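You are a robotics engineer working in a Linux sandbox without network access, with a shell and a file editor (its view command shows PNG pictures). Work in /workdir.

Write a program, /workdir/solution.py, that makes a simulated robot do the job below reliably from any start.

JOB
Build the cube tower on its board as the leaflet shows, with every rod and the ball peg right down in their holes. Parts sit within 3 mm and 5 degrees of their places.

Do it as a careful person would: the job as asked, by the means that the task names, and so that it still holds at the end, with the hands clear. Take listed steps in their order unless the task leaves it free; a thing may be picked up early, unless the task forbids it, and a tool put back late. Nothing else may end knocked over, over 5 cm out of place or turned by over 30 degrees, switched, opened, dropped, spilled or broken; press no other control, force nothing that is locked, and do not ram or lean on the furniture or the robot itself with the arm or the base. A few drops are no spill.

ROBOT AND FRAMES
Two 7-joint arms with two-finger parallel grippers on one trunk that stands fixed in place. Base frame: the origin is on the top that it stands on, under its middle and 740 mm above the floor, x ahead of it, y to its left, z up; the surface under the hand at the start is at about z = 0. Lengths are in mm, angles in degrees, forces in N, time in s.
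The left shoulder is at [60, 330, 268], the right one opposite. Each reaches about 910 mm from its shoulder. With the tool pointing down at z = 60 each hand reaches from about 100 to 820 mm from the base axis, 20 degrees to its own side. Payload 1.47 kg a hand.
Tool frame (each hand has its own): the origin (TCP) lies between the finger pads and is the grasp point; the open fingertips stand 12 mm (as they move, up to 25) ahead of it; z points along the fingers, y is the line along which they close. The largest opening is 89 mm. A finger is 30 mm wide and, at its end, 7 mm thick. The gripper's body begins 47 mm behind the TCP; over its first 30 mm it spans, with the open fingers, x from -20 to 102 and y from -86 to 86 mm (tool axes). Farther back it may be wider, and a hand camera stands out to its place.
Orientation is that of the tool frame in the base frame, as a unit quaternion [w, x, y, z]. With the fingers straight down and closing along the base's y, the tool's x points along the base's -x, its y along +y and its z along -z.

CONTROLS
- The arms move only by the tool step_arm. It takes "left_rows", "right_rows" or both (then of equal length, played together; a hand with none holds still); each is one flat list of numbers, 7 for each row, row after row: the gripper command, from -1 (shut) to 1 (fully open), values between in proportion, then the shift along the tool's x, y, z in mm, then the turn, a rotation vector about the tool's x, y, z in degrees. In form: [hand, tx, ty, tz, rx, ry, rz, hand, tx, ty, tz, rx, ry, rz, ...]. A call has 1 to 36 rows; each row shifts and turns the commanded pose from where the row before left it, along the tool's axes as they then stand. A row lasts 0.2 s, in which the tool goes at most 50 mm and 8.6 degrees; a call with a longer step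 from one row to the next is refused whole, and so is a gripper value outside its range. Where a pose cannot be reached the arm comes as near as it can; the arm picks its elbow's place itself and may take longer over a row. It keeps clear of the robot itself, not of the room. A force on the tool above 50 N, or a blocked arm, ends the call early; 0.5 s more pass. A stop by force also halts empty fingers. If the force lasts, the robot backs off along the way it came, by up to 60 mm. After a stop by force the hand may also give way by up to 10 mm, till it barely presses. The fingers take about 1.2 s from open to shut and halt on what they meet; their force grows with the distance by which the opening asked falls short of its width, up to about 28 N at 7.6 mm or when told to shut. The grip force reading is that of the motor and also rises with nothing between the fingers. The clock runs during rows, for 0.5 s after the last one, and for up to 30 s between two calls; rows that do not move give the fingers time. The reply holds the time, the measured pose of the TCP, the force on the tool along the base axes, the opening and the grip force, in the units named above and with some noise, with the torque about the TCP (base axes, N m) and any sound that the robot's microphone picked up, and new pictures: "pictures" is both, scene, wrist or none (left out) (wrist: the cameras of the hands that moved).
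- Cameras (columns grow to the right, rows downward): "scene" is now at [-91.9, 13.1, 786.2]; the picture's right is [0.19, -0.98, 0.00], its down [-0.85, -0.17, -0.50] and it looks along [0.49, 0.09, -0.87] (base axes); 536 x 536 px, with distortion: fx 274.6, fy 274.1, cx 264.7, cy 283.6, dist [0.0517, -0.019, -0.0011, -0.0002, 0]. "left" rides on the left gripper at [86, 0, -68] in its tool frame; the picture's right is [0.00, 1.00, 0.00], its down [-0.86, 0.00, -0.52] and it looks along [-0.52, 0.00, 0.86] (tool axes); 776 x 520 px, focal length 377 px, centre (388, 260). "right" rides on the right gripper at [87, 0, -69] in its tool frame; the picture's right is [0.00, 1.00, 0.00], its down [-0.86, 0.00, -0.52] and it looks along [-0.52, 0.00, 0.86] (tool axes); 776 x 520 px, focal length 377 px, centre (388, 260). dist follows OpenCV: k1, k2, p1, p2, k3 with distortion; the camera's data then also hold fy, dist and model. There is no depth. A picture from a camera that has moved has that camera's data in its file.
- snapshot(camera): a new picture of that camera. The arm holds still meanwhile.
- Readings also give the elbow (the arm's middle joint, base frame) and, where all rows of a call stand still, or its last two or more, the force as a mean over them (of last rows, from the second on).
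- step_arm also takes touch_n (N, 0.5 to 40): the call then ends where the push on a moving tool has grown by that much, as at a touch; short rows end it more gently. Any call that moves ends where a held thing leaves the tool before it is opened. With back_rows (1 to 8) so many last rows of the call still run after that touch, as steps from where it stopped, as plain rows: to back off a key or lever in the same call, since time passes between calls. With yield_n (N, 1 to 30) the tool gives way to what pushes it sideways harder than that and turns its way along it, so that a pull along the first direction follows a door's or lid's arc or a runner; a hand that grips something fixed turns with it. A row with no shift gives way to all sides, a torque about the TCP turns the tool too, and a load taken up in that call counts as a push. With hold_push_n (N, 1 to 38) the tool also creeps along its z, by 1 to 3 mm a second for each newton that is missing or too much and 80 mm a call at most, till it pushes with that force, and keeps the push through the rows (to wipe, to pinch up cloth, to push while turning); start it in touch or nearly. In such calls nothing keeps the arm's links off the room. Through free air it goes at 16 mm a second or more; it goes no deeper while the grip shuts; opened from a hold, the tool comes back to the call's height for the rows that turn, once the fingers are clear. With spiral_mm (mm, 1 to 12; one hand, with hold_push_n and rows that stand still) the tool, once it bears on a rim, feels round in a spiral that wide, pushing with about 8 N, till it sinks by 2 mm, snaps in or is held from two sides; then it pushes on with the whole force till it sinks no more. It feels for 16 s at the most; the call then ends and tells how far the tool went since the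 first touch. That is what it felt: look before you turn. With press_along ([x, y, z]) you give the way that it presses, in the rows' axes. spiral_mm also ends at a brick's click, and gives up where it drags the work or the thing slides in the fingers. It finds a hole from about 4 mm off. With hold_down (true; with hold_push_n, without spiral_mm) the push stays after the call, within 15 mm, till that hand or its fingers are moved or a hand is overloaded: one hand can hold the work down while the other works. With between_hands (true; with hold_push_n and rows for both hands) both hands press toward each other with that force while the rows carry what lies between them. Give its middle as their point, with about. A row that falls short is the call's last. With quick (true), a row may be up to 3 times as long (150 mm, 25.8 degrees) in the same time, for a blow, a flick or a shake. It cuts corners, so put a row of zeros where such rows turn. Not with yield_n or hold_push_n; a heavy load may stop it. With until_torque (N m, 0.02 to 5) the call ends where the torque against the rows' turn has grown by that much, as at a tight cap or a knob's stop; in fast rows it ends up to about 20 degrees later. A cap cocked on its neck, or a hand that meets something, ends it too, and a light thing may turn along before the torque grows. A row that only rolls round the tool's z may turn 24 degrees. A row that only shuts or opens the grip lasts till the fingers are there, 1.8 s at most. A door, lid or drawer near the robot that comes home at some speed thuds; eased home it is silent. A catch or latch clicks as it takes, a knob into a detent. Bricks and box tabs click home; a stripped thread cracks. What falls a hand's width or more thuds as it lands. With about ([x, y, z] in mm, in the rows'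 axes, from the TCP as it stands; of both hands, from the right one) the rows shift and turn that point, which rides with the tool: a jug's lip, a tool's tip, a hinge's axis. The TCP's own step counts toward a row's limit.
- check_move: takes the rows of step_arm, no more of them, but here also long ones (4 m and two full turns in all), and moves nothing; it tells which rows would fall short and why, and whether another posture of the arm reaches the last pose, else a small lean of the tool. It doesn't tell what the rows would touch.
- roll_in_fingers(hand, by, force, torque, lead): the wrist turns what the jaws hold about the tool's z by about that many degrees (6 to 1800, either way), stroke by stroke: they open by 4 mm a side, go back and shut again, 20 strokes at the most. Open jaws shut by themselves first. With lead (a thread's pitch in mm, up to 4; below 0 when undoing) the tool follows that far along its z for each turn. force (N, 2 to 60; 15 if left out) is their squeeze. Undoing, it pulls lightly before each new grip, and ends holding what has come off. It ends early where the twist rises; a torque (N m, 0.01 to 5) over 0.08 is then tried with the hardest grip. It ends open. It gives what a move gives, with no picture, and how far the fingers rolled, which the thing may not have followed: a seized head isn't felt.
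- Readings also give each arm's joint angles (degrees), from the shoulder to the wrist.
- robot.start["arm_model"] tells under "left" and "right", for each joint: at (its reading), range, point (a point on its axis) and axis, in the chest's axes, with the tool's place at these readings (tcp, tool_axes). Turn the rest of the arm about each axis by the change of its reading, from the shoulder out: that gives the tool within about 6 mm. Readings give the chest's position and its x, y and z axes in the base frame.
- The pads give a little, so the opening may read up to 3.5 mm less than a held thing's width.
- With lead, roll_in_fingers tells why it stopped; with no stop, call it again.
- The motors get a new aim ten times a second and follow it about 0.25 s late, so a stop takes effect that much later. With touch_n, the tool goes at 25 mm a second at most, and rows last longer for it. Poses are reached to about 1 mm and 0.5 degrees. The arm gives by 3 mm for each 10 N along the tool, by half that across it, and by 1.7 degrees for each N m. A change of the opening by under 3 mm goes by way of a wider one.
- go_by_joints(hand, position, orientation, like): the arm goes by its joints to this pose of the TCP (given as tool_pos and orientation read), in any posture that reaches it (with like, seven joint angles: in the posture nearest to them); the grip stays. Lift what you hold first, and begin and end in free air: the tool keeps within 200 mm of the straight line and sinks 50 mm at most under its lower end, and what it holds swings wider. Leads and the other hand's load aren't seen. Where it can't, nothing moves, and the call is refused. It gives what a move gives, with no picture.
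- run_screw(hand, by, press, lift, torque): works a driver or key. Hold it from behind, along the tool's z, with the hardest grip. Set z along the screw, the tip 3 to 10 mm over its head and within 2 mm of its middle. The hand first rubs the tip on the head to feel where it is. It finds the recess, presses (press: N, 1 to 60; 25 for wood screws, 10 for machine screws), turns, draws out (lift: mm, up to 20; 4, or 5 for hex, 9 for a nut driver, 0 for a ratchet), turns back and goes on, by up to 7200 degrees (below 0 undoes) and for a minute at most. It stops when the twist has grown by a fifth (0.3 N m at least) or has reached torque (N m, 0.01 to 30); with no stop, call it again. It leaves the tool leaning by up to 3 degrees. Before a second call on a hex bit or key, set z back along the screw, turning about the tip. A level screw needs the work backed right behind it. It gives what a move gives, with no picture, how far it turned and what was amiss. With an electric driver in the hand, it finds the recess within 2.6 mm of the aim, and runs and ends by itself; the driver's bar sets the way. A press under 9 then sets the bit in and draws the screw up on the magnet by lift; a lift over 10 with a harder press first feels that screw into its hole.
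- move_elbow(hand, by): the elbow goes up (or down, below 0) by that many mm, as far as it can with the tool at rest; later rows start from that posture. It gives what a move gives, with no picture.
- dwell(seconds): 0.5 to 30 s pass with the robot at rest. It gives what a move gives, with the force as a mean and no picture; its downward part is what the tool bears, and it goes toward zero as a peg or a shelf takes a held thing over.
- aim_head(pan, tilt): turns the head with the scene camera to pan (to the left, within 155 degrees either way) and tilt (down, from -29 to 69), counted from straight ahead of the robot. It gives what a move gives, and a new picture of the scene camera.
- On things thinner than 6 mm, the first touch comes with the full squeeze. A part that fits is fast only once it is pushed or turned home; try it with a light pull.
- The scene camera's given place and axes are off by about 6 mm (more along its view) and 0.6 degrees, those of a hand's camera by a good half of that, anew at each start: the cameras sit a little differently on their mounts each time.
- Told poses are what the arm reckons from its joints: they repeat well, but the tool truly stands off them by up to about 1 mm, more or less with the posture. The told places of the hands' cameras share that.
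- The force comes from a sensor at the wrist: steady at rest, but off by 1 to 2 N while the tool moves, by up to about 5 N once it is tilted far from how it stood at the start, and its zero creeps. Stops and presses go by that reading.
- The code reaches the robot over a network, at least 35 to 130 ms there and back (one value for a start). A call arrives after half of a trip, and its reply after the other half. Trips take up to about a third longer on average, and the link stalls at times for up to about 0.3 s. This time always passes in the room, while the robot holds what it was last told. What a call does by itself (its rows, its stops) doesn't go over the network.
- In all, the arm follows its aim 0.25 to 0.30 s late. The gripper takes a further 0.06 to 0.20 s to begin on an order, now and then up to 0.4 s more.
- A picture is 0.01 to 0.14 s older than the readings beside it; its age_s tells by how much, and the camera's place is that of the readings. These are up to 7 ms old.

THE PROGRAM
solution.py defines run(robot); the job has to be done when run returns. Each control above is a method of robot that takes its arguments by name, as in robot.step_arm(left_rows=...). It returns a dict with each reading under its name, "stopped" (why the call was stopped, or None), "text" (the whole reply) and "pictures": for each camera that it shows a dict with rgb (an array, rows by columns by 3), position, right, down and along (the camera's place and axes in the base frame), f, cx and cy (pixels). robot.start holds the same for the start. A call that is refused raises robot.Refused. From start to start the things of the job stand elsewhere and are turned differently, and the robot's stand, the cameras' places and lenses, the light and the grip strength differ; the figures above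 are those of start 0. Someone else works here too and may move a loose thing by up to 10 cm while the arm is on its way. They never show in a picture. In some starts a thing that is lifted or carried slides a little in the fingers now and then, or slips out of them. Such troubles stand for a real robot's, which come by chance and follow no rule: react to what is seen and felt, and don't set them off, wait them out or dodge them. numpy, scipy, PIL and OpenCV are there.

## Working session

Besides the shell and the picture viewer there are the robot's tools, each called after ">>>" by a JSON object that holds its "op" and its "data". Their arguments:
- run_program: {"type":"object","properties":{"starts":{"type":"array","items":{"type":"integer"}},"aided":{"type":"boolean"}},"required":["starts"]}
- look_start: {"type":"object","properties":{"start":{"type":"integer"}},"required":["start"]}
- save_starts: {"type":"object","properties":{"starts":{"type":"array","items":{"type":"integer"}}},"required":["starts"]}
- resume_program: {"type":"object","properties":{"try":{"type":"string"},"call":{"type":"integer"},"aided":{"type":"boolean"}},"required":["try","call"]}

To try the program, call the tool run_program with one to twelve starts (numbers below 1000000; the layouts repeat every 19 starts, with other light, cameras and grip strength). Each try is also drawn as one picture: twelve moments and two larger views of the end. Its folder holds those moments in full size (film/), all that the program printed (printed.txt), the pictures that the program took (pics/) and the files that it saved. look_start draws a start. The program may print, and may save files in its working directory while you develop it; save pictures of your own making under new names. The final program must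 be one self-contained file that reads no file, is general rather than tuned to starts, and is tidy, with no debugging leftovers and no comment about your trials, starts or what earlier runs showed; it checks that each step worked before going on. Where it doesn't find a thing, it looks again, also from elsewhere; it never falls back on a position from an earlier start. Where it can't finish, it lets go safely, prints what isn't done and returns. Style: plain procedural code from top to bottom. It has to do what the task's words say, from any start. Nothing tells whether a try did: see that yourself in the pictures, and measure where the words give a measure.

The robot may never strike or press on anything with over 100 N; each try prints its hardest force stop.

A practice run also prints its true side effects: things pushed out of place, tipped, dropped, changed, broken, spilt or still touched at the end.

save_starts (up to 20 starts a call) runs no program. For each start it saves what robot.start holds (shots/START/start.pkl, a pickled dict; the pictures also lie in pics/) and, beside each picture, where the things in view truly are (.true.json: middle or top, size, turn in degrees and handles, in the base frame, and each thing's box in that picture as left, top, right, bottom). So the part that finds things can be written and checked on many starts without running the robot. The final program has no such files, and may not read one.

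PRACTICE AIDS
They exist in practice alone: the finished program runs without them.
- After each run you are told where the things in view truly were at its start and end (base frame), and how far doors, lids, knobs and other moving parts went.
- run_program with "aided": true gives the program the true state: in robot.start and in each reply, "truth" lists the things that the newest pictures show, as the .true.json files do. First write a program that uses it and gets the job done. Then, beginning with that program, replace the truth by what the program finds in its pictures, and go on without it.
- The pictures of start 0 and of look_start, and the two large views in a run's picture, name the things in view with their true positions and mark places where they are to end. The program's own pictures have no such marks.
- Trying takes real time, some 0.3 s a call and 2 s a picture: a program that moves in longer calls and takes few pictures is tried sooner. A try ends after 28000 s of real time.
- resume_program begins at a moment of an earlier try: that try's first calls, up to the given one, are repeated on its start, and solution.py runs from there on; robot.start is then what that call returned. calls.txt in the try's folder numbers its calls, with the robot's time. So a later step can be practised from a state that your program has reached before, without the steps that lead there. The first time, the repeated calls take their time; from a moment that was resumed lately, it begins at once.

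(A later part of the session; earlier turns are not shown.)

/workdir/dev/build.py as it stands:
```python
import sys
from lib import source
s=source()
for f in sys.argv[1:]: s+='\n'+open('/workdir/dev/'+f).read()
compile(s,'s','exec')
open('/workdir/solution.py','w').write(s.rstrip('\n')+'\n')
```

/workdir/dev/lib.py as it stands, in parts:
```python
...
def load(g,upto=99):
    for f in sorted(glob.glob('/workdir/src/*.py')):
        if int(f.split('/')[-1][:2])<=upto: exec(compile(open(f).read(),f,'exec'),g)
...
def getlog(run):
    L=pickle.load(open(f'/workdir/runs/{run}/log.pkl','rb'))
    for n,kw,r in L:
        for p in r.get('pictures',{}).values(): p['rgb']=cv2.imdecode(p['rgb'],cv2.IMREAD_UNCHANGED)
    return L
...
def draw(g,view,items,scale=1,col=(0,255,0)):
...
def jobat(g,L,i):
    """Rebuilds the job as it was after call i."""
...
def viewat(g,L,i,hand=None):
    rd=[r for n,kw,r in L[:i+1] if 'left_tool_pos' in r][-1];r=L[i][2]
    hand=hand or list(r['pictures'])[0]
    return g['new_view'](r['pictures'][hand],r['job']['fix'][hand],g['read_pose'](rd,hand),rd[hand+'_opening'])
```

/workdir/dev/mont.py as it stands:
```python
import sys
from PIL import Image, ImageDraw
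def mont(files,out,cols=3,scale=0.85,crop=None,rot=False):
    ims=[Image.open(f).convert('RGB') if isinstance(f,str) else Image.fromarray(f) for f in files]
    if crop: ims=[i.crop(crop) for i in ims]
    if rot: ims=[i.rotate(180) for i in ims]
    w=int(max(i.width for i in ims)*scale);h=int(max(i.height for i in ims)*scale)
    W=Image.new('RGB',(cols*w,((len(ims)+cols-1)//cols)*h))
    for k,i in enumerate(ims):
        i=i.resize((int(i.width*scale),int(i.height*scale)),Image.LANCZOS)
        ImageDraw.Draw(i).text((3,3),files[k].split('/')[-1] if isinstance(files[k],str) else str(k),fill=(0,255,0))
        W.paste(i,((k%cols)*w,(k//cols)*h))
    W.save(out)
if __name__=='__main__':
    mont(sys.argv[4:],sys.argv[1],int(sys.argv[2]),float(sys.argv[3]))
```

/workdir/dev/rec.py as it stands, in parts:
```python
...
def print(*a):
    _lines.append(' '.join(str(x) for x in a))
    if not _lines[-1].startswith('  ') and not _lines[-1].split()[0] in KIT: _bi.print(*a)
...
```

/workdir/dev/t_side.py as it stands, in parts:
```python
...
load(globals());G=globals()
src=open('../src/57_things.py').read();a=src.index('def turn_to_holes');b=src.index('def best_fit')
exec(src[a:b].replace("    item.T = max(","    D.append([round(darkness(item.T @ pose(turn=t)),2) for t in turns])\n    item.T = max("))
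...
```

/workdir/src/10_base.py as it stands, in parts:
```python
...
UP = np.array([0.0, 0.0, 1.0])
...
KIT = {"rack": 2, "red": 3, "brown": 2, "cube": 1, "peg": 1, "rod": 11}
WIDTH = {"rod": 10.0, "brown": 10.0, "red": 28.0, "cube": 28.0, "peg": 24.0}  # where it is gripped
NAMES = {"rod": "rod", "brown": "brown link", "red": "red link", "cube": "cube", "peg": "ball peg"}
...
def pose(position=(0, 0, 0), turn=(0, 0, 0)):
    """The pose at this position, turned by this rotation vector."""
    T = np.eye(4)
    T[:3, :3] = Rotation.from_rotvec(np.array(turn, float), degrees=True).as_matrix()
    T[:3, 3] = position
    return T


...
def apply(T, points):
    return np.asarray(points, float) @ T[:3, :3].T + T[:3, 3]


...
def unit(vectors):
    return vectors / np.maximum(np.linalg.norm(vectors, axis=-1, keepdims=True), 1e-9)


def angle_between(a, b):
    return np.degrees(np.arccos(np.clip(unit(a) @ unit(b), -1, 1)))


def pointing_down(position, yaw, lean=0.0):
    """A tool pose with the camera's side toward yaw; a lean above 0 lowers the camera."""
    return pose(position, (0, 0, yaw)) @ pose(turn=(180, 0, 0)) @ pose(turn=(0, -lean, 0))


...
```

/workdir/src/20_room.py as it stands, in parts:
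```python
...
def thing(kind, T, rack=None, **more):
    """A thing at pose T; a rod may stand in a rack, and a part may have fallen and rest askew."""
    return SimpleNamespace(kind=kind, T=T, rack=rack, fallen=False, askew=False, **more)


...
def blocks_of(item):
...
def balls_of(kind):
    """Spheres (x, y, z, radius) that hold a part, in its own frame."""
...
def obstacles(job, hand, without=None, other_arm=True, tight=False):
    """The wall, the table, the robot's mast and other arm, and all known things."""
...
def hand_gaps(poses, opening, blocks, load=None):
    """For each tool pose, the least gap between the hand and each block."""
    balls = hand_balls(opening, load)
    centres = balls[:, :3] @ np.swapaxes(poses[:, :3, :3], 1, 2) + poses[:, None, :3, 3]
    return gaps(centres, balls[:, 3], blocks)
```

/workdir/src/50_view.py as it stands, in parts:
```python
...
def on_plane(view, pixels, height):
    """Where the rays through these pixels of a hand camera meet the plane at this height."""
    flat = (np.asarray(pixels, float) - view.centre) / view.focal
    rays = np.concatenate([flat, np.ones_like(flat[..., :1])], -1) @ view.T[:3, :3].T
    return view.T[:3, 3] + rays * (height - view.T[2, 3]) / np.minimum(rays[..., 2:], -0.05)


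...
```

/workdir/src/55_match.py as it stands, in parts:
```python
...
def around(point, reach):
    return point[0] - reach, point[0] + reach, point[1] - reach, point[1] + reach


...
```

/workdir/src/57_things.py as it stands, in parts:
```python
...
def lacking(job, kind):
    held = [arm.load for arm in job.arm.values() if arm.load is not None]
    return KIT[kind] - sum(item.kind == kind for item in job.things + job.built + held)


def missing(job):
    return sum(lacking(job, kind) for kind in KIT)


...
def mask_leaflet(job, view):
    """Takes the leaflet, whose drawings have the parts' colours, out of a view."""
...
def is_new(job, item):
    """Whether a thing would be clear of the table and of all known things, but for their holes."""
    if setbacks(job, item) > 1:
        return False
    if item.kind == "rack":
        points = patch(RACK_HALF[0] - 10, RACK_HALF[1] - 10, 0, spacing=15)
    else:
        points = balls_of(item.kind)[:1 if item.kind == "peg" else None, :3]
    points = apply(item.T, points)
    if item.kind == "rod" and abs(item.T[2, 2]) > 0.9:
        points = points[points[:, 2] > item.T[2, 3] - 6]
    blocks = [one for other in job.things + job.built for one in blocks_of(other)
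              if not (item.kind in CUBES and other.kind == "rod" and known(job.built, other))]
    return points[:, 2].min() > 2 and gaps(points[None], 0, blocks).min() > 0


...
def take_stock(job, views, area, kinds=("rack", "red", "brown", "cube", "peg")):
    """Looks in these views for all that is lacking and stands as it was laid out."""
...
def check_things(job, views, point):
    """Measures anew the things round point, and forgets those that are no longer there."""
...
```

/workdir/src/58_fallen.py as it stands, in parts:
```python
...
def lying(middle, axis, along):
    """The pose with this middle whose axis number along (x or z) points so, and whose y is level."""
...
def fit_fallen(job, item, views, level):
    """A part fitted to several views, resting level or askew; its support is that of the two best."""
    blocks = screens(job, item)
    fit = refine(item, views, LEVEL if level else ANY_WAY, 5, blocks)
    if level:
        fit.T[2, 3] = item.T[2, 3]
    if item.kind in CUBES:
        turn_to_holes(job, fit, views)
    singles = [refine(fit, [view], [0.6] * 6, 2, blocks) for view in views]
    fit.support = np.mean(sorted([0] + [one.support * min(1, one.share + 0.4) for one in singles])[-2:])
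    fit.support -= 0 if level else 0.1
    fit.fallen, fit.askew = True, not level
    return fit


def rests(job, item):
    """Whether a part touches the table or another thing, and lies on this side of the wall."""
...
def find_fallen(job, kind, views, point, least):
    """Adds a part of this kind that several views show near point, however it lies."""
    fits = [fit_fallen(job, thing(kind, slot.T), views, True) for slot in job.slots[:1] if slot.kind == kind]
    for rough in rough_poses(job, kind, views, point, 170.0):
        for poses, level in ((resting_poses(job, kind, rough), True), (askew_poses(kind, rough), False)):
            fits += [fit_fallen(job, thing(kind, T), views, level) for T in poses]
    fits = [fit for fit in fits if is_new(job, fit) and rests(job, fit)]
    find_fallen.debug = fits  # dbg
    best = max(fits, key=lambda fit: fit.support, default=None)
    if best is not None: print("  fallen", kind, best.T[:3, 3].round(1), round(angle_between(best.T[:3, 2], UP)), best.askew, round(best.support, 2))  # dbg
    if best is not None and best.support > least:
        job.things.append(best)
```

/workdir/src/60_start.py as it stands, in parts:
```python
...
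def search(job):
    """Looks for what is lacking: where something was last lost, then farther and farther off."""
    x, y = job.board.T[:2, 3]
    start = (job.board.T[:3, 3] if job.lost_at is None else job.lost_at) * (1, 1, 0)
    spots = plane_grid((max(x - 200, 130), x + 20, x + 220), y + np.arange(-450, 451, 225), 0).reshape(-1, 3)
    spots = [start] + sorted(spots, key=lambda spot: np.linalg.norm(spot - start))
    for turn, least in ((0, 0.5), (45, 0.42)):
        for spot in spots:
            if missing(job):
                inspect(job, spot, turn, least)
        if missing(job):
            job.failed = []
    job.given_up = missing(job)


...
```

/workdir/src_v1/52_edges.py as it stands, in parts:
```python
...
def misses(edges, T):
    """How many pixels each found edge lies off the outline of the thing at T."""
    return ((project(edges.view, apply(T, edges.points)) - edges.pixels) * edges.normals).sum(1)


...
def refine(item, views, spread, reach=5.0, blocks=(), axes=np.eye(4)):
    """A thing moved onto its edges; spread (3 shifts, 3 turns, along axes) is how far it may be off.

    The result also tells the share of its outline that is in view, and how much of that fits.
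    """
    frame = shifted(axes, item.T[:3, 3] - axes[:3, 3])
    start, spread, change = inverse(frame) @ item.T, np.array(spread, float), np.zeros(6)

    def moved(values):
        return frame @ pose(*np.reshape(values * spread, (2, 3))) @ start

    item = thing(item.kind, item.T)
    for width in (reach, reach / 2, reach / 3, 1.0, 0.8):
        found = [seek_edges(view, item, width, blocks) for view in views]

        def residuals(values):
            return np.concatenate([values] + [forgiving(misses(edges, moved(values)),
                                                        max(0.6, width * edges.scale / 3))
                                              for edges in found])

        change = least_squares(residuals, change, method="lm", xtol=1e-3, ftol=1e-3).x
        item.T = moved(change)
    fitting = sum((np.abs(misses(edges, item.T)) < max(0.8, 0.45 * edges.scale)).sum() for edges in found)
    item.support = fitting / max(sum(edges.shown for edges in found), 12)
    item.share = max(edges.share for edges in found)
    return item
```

View /workdir/v/a.png

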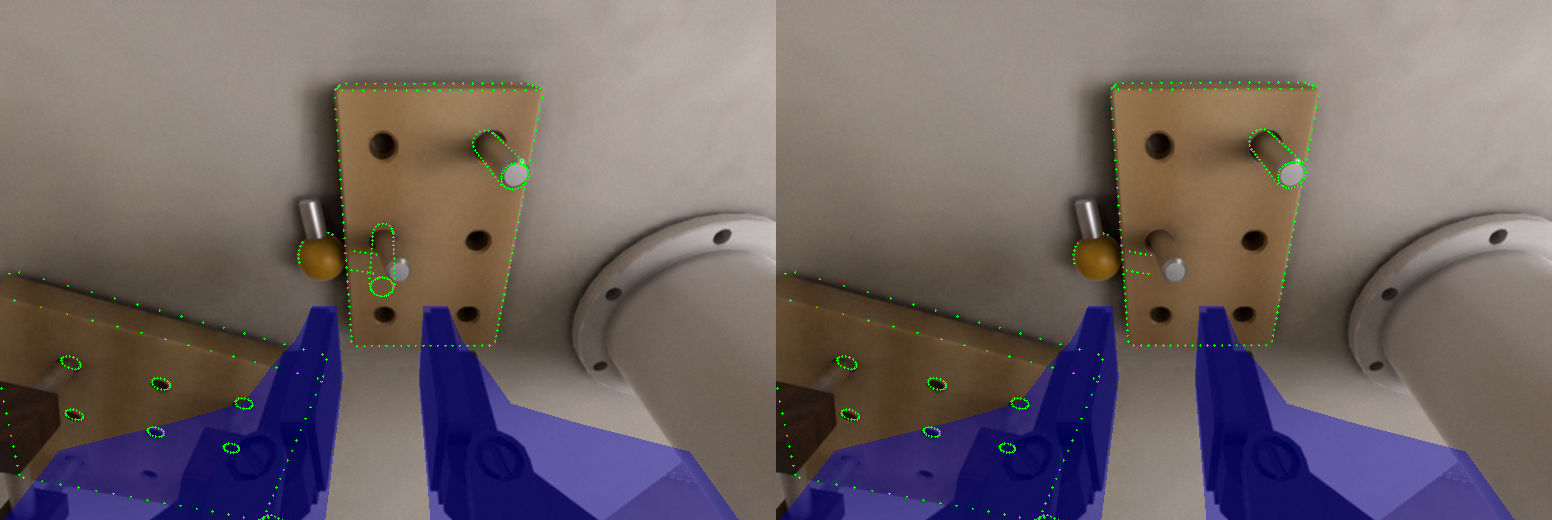

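```bash
cd /workdir; grep -c "" runs/0{07,08,09,10,11,12,13}*/printed.txt | wc -l; grep -H -E "slipped|left the tool|no longer|did not close|met something|have moved" runs/0{07,08,09,10,11,12,13}*/printed.txt | cut -c6-140 | uniq -c; cat dev/t_fallplan.py dev/t_fall2.py
```

```text
21
      1 008_start32/printed.txt:Trying again: the cube is no longer where it was
      4 009_start38/printed.txt:T the fingers met something on their way to the rod
      1 012_start39/printed.txt:Trying again: the brown link is no longer where it was
      1 012_start43/printed.txt:Trying again: the rod is no longer where it was
      1 012_start43/printed.txt:Trying another way: the brown link slipped out of the fingers
      1 012_start43/printed.txt:Trying another way: stopped (left hand): the held thing left the tool; the commanded pose is now the measured o
      1 013_start48/printed.txt:Trying again: the brown link slipped out of the fingers
      1 013_start48/printed.txt:Trying again: stopped in row 2 (left hand): the held thing left the tool; the commanded pose is now the measure
      1 013_start48/printed.txt:Trying again: the red link slipped out of the fingers
      1 013_start48/printed.txt:Trying again: stopped in row 2 (right hand): the held thing left the tool; the commanded pose is now the measur
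      1 013_start52/printed.txt:Trying again: the fingers did not close on the cube
      5 013_start52/printed.txt:Trying again: the ball peg is no longer where it was
      1 013_start54/printed.txt:Trying again: the rod is no longer where it was
from lib import *
import time,copy
load(globals());G=globals()
for k,job,f in pickle.load(open('found.pkl','rb')):
    if sys.argv[1:] and str(k) not in sys.argv[1:]: continue
    if abs(f.T[2,2])>0.99 and not sys.argv[1:]: continue
    slots=slots_of(job);s='';t=time.time()
    for i in {'rod':(0,7,12,15),'brown':(4,5),'red':(10,14),'cube':(16,),'peg':(17,)}[f.kind]:
        job.built=slots[:i];job.slots=slots[i:]
        p=plan_grasp(job,f,slots[i])
        if p is None: s+=' %d:NONE'%i;continue
        s+=' %d:%s%d/%d/w%d/%.0f'%(i,p.hand[0].upper(),round(tilt(p.take.place@p.grip.T)),round(tilt(p.grip.T)),p.grip.width,p.cost)
        if p.put:
            j=copy.deepcopy(job);arm=j.arm[p.hand];f2=[x for x in j.things if x.kind==f.kind and distance(x.T,f.T)<.1][0];forget(j,f2)
            arm.aim=shifted(p.take.place@p.grip.T,UP*HOVER);arm.opening=0.;arm.load=thing(f.kind,inverse(p.grip.T));j.reading=dict(j.reading);j.reading[p.hand+'_joint angles']=p.take.posture
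            if j.busy==p.hand and plan_way(j,p.hand,shifted(p.put.place@p.grip.T,UP*28),p.put.posture) is None: s+='!noway'
    print(k,f.kind,f.T[:3,3].round(),'t%d'%angle_between(f.T[:3,2],UP),s,'%.0fs'%(time.time()-t))
from lib import *
import time,copy
load(globals());G=globals()
D=pickle.load(open('fallen.pkl','rb'));out=[];found={}
for k,d in enumerate(D):
    if k and D[k-1]['run']!=d['run']: found={}
    job=d['job'];kind=d['kind'];job.failed=[];job.slots=slots_of(job)
    for a in job.arm.values(): a.avoided=[]
    for t in job.things: t.askew=False;t.rack=getattr(t,'rack',None)
    views=[mask_leaflet(job,new_view(v.raw,inverse(v.told)@v.T,v.tool,v.opening)) for v in d['views']]
    for f in sum(found.values(),[]):
        if is_new(job,f): job.things.append(f)
    n=len(job.things);find_fallen(job,kind,views,d['point'],0.55);found[k]=job.things[n:]
    if found[k]:
        f=found[k][0];c=apply(f.T,(0,0,-9*(kind=='peg')))
        if any(KN.get(t_['name'])==kind and np.linalg.norm(t_['centre']-c)<5 for t_ in d['truth']): out.append((k,job,f))
pickle.dump(out,open('found.pkl','wb'));print(len(out))
```

```bash
cd /workdir/dev; cat > t_52.py <<'E'
from lib import *
load(globals());G=globals()
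np.set_printoptions(suppress=True,linewidth=200,precision=1)
L=getlog('013_start52')
i=470
job=jobat(G,L,478)
it=thing('peg',lying(np.array([348.5,-181.6,12]),unit(np.array([7.5,5.4,2.3])),2))
b=obstacles(job,'right',it,False,True)+[(T,h,r,-3.) for T,h,r,_ in blocks_of(it)]
rng=np.random.default_rng(0);P=[];M=[]
for k in range(6000):
    ax=rng.uniform(0,360);tl=rng.uniform(0,50);yaw=rng.uniform(0,360);off=rng.uniform(-11,11);dep=rng.uniform(3,10)
    R=pose(it.T[:3,3],np.array([np.cos(np.radians(ax)),np.sin(np.radians(ax)),0])*tl)@pointing_down((0,0,0),yaw)
    P.append(R@pose((off,0,dep-25)));M.append((ax,tl,yaw,off,dep))
P=np.array(P);g=np.concatenate([hand_gaps(P[k:k+500],29,b).min(1) for k in range(0,6000,500)])
print((g>0).sum(),(g>-1).sum())
for k in np.argsort(-g)[:8]: print(g[k].round(1),np.array(M[k]))
# rod at the leaflet
L=getlog('012_start39');i=505
while 'job' not in L[i][2] or any(L[i][2]['job']['load'].values()): i+=1
job=jobat(G,L,i)
it=[t for t in job.things if t.kind=='rod' and abs(t.T[2,2])<.5][0]
b=obstacles(job,'left',it,True,True)+[(T,h,r,-3.) for T,h,r,_ in blocks_of(it)]
P=[];M=[]
for k in range(4000):
    ln=rng.uniform(-50,50);yaw=rng.choice([0,180])+rng.uniform(-12,12);off=rng.uniform(-14,14);dep=rng.uniform(1,5);rl=rng.uniform(-10,10)
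    P.append(pointing_down(it.T[:3,3],yaw,ln)@pose(turn=(rl,0,0))@pose((off,0,dep-22)));M.append((ln,yaw,off,dep,rl))
P=np.array(P);g=np.concatenate([hand_gaps(P[k:k+500],54,b).min(1) for k in range(0,4000,500)])
print((g>0).sum(),(g>-1).sum())
for k in np.argsort(-g)[:8]: print(g[k].round(1),np.array(M[k]))
E
python3 t_52.py
```

```text
0 0
-1.9 [100.5  11.3 267.7   2.7   9.4]
-2.1 [354.9  32.4 290.3  -3.    4.1]
-2.2 [347.5  26.  274.3   3.    3.8]
-2.4 [359.7  30.6 270.7  -7.8   4.5]
-2.6 [ 93.2  11.1 277.2   6.5   5.5]
-2.8 [354.5  34.9 322.1 -10.9   3.3]
-2.8 [ 24.    1.1 269.7   3.3   7.2]
-2.9 [347.3  46.8  92.    5.6   4. ]
0 1
-0.6 [-14.8 178.3   6.3   1.9  -1.4]
-1.1 [-18.7 176.5   7.8   2.2   5.2]
-1.4 [  2.6 178.5   4.8   1.1  -5.2]
-1.6 [-18.9 178.8   7.6   2.6   1. ]
-1.7 [ -7.4 177.2   4.5   1.5  -6. ]
-1.7 [-12.1 178.1   5.    1.8  -1. ]
-1.8 [  3.9 178.1   3.2   1.5  -2.4]
-1.9 [ 40.3 168.8 -11.8   1.1  -7.5]
```

```bash
cd /workdir; python3 - <<'E'
import re
def sub(f,a,b):
    s=open('src/'+f).read();assert s.count(a)==1,(f,a,s.count(a));open('src/'+f,'w').write(s.replace(a,b))
sub('10_base.py','WIDTH = {"rod": 10.0, "brown": 10.0, "red": 28.0, "cube": 28.0, "peg": 24.0}','WIDTH = {"red": 28.0, "brown": 10.0, "cube": 28.0, "peg": 24.0, "rod": 10.0}')
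sub('57_things.py','''        points = balls_of(item.kind)[:1 if item.kind == "peg" else None, :3]
    points = apply(item.T, points)
    if item.kind == "rod" and abs(item.T[2, 2]) > 0.9:
''','''        points = balls_of(item.kind)[:, :3]
    points = apply(item.T, points)
    if item.kind in ("rod", "peg") and abs(item.T[2, 2]) > 0.9:
''')
sub('52_edges.py','''    fitting = sum((np.abs(misses(edges, item.T)) < max(0.8, 0.45 * edges.scale)).sum() for edges in found)
    item.support = fitting / max(sum(edges.shown for edges in found), 12)
''','''    item.fitting = sum((np.abs(misses(edges, item.T)) < max(0.8, 0.45 * edges.scale)).sum()
                       for edges in found)
    item.support = item.fitting / max(sum(edges.shown for edges in found), 12)
''')
sub('58_fallen.py','''    fit.support -= 0 if level else 0.1
''','''    fit.support -= 0 if level else 0.1
    fit.fitting = sum(one.fitting for one in singles)
''')
sub('58_fallen.py','''    best = max(fits, key=lambda fit: fit.support, default=None)
''','''    best = max(fits, key=lambda fit: fit.support * fit.fitting ** 0.3, default=None)
''')
sub('60_start.py','''        if missing(job):
            job.failed = []
''','''        if missing(job) and not turn:
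            job.things, job.failed = [item for item in job.things if not item.fallen], []
''')
E
cat dev/mk_fallen.py; cat dev/t_fall.py
```

```text
# collects, for each drop, the three views and the truth of everything that is not at home
from lib import *
load(globals());G=globals()
out=[]
for run_ in sys.argv[1:]:
    L=getlog(run_)
    for line_ in open(f'../runs/{run_}/lines.txt'):
        if not line_.startswith('dropped'): continue
        kind=line_.split()[1];c=int(line_.split()[-1])
        p=np.array([float(x) for x in line_.split('[')[1].split(']')[0].split()])
        snaps=[i for i in range(c,min(c+14,len(L))) if L[i][0]=='snapshot' and 'look_down' in L[i][2]['where'] and 'survey' not in L[i][2]['where']][:3]
        if not snaps: continue
        tr=[]
        for s in snaps:
            for t in L[s][2]['truth']:
                if not any(t['name']==o['name'] and np.linalg.norm(np.subtract(t['centre'],o['centre']))<3 for o in tr): tr.append(t)
        job=jobat(G,L,snaps[0])
        for a in job.arm.values(): a.load=None
        out.append(dict(run=run_,call=c,kind=kind,point=p,job=job,truth=tr,views=[viewat(G,L,s) for s in snaps]))
        for v in out[-1]['views']: v.rgb=None;v.clear=None
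pickle.dump(out,open('fallen.pkl','wb'));print(len(out))
from lib import *
import time,copy
load(globals());G=globals()
D=pickle.load(open('fallen.pkl','rb'))
sel=[int(a) for a in sys.argv[1:]] or range(len(D));crops=[];found={}
for k,d in enumerate(D):
    if k and D[k-1]['run']!=d['run']: found={}
    if k not in sel: continue
    job=d['job'];kind=d['kind']
    views=[mask_leaflet(job,new_view(v.raw,inverse(v.told)@v.T,v.tool,v.opening)) for v in d['views']]
    for e in D[:k]:
        if e['run']==d['run']:
            for f in found.get(e['call'],[]):
                c=apply(f.T,(0,0,-9*(f.kind=='peg')))
                if is_new(job,f): job.things.append(f)
    t=time.time();n=len(job.things);find_fallen(job,kind,views,d['point']);t=time.time()-t
    found[d['call']]=job.things[n:]
    fits=sorted(find_fallen.debug,key=lambda f:-f.support);txt='';shown=[]
    for f in fits:
        if any(distance(f.T,o.T)<8 for o in shown): continue
        shown.append(f)
        if len(shown)>3: break
        c=apply(f.T,(0,0,-9*(kind=='peg')));ts=[t_ for t_ in d['truth'] if KN.get(t_['name'])==kind and np.linalg.norm(t_['centre']-c)<8]
        txt+=' | %.2f %s t%d %s'%(f.support,c.round().astype(int).tolist(),angle_between(f.T[:3,2],UP),'OK %.1f t%d'%(np.linalg.norm(ts[0]['centre']-c),ts[0]['tilt']) if ts else '??')
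    if kind in ('rod','peg') or 'OK' not in txt[:40]: print(k,kind,'%.0fs'%t,txt)
    im=draw(G,views[0],fits[:1]);u=np.clip(project(views[0],fits[0].T[:3,3] if fits else d['point']*(1,1,0)).astype(int),(110,110),(665,409));crops.append(im[u[1]-110:u[1]+110,u[0]-110:u[0]+110])
mont(crops,'../v/a.png',8,0.9)
```

```bash
cd /workdir; python3 - <<'E'
def sub(f,a,b):
    s=open('src/'+f).read();assert s.count(a)==1,(f,a,s.count(a));open('src/'+f,'w').write(s.replace(a,b))
s=open('src/58_fallen.py').read()
i=s.index("    fits = [fit for fit in fits if is_new(job, fit) and rests(job, fit)]")
s=s[:i]+'''    fits = [fit for fit in fits if fit.support > least and is_new(job, fit) and rests(job, fit)]
    find_fallen.debug = fits  # dbg
    if fits:
        job.things.append(max(fits, key=lambda fit: fit.support * fit.fitting ** 0.3))
        best = job.things[-1]; print("  fallen", kind, best.T[:3, 3].round(1), round(angle_between(best.T[:3, 2], UP)), best.askew, round(best.support, 2))  # dbg


'''
open('src/58_fallen.py','w').write(s)
E
cd dev; cat > t_insp.py <<'E'
# replays the first inspect after the given call
from lib import *
import time
load(globals());G=globals()
np.set_printoptions(suppress=True,linewidth=200,precision=1)
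L=getlog(sys.argv[1])
for c in map(int,sys.argv[2:]):
    snaps=[i for i in range(c,min(c+30,len(L))) if L[i][0]=='snapshot' and 'inspect' in L[i][2]['where']][:3]
    job=jobat(G,L,snaps[0])
    for t in job.things: t.askew=False
    views=[mask_leaflet(job,viewat(G,L,s)) for s in snaps]
    point=on_plane(views[0],np.array([388,260-75.]),0)
    print(c,snaps,point,{k:lacking(job,k) for k in KIT})
    check_things(job,views,point);take_stock(job,views,around(point,300),['rack'])
    for kind in WIDTH:
        if lacking(job,kind): find_fallen(job,kind,views,point,0.5)
    take_stock(job,views,around(point,300))
    print({k:lacking(job,k) for k in KIT})
    cv2.imwrite(f'/workdir/v/a{c}.png',np.hstack([draw(G,v,job.things)[60:400,130:650] for v in views])[...,::-1])
E
python3 t_insp.py 013_start54 388 483; python3 t_fall2.py | tail -1; python3 -c "
import cv2,numpy as np
cv2.imwrite('/workdir/v/a.png',np.vstack([cv2.imread('/workdir/v/a%d.png'%c) for c in (388,483)]))"
```

```text
388 [390, 392, 394] [ 400.3 -309.5    0. ] {'rack': 0, 'red': 1, 'brown': 0, 'cube': 0, 'peg': 0, 'rod': 0}
  fallen peg [ 267.8 -296.3   12. ] 76 False 0.81
{'rack': 0, 'red': 1, 'brown': 0, 'cube': 0, 'peg': 0, 'rod': 0}
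483 [485, 487, 489] [ 317.5 -371.8    0. ] {'rack': 0, 'red': 1, 'brown': 0, 'cube': 0, 'peg': 0, 'rod': 0}
  fallen red [ 290.8 -387.9   30.6] 15 True 0.74
{'rack': 0, 'red': 0, 'brown': 0, 'cube': 0, 'peg': 0, 'rod': 1}
30
```

View /workdir/v/a.png

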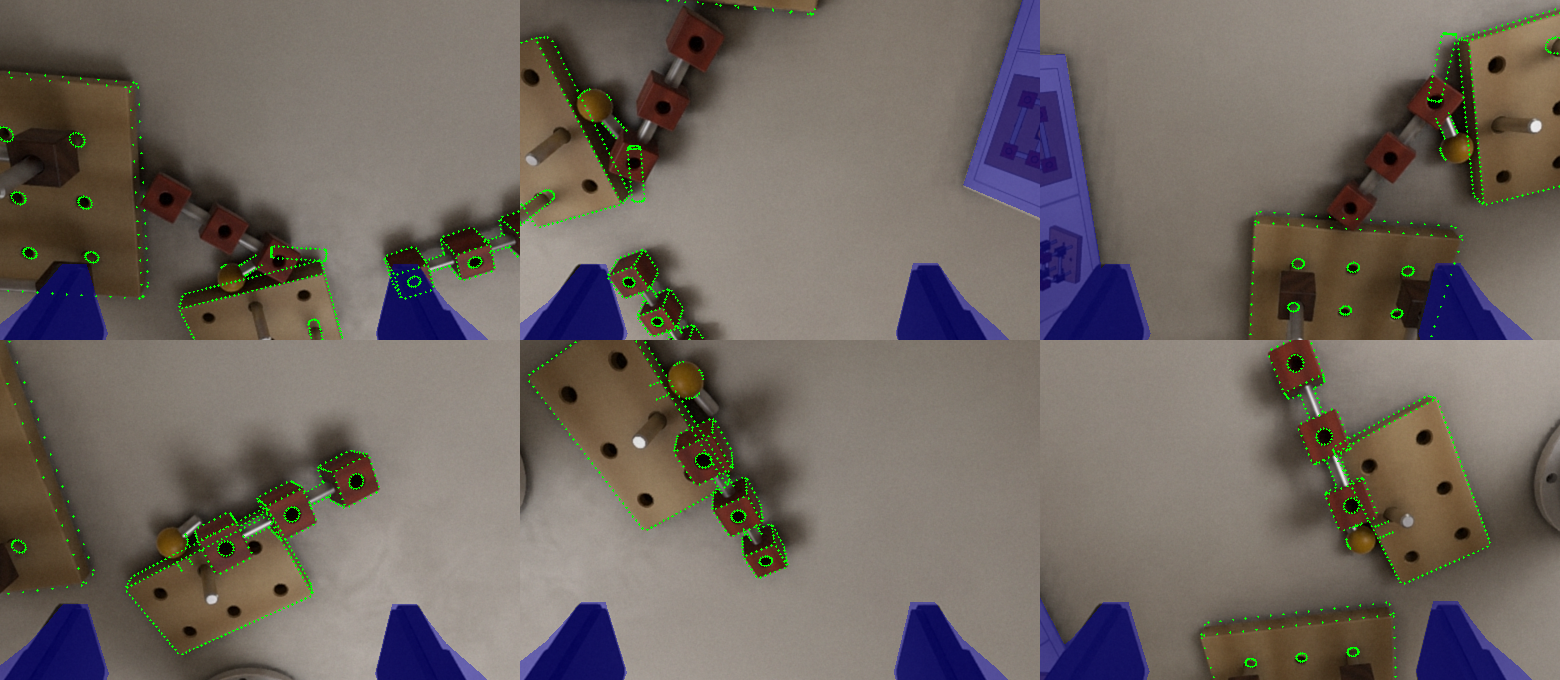

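```bash
cd /workdir/dev; python3 - <<'E'
from lib import *
load(globals());G=globals()
np.set_printoptions(suppress=True,linewidth=200,precision=1)
L=getlog('013_start54')
for i in (386,390,394,395,396,400,402,404):
    if 'job' in L[i][2]: print(i,L[i][0],L[i][2]['where'][-5:],[(k,T[:3,3].round().tolist(),round(T[2,2],1)) for k,T in L[i][2]['job']['things'] if k in('rod','peg','red')])
E
grep -n -B3 -A8 "dropped red 11" ../runs/013_start54/lines.txt
```

```text
386 go_by_joints ['fetch', 'take', 'go_to_any', 'travel', 'swing'] [('rod', [218.0, -376.0, 32.0], np.float64(1.0)), ('rod', [228.0, 116.0, 32.0], np.float64(1.0)), ('rod', [292.0, -353.0, 5.0], np.float64(-0.0)), ('peg', [347.0, -308.0, 13.0], np.float64(0.7)), ('red', [308.0, -493.0, 14.0], np.float64(1.0))]
390 snapshot ['search', 'inspect', 'look_down', 'look', 'hand_view'] [('rod', [218.0, -376.0, 32.0], np.float64(1.0)), ('rod', [228.0, 116.0, 32.0], np.float64(1.0)), ('rod', [292.0, -353.0, 5.0], np.float64(-0.0)), ('peg', [347.0, -308.0, 13.0], np.float64(0.7)), ('red', [308.0, -493.0, 14.0], np.float64(1.0))]
394 snapshot ['search', 'inspect', 'look_down', 'look', 'hand_view'] [('rod', [218.0, -376.0, 32.0], np.float64(1.0)), ('rod', [228.0, 116.0, 32.0], np.float64(1.0)), ('rod', [292.0, -353.0, 5.0], np.float64(-0.0)), ('peg', [347.0, -308.0, 13.0], np.float64(0.7)), ('red', [308.0, -493.0, 14.0], np.float64(1.0))]
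395 go_by_joints ['look_down', 'look', 'go_to_any', 'travel', 'swing'] [('rod', [218.0, -376.0, 32.0], np.float64(1.0)), ('rod', [228.0, 116.0, 32.0], np.float64(1.0)), ('rod', [292.0, -353.0, 5.0], np.float64(-0.0)), ('red', [308.0, -493.0, 14.0], np.float64(1.0)), ('peg', [268.0, -296.0, 12.0], np.float64(0.2))]
396 snapshot ['search', 'inspect', 'look_down', 'look', 'hand_view'] [('rod', [218.0, -376.0, 32.0], np.float64(1.0)), ('rod', [228.0, 116.0, 32.0], np.float64(1.0)), ('rod', [292.0, -353.0, 5.0], np.float64(-0.0)), ('red', [308.0, -493.0, 14.0], np.float64(1.0)), ('peg', [268.0, -296.0, 12.0], np.float64(0.2))]
400 snapshot ['search', 'inspect', 'look_down', 'look', 'hand_view'] [('rod', [218.0, -376.0, 32.0], np.float64(1.0)), ('rod', [228.0, 116.0, 32.0], np.float64(1.0)), ('rod', [292.0, -353.0, 5.0], np.float64(-0.0)), ('red', [308.0, -493.0, 14.0], np.float64(1.0)), ('peg', [268.0, -296.0, 12.0], np.float64(0.2))]
402 snapshot ['search', 'inspect', 'look_down', 'look', 'hand_view'] [('rod', [218.0, -377.0, 32.0], np.float64(1.0)), ('rod', [228.0, 116.0, 32.0], np.float64(1.0)), ('red', [309.0, -494.0, 14.0], np.float64(1.0)), ('peg', [268.0, -297.0, 12.0], np.float64(0.2)), ('red', [321.0, -287.0, 19.0], np.float64(0.9))]
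404 snapshot ['search', 'inspect', 'look_down', 'look', 'hand_view'] [('rod', [218.0, -377.0, 32.0], np.float64(1.0)), ('rod', [228.0, 116.0, 32.0], np.float64(1.0)), ('red', [309.0, -494.0, 14.0], np.float64(1.0)), ('peg', [268.0, -297.0, 12.0], np.float64(0.2)), ('red', [321.0, -287.0, 19.0], np.float64(0.9))]
82-      0.4
83-   built [ 0.1  1.6 -0.7] [ 0.5  0.5 -0.9] 0.8 1.0
84-red right 0 [ 469.3 -474.5   14. ] 661.1 3
85:Trying again: dropped red 11 at [ 401. -302.  191.] call 388
86-  fallen red [ 318.7 -286.6   18.9] 89 True 0.3
87-  fallen peg [ 267.7 -296.3   12. ] 76 False 0.88
88-  fallen rod [ 299.7 -324.     5. ] 90 False 0.44
89-  fallen red [ 320.7 -287.3   18.6] 20 True 0.78
90-  fallen rod [ 392.1 -215.7   25. ] 90 False 0.43
91-red right 24 [ 319.4 -288.8   17.2] 744.2 25
92-   load [0.3 0.2 1.7] [ 0.3 -0.1 -0.1] [0.81, 0.4, 0.29]
93-   seat [-1.9  1.5] 0.79 1.0
```

```bash
cd /workdir/dev; python3 build.py rec.py; df -h /workdir | tail -1; du -sh ../runs
```

```text
/dev/vda        252G  4.6G   77G   6% /
2.9G	../runs
```

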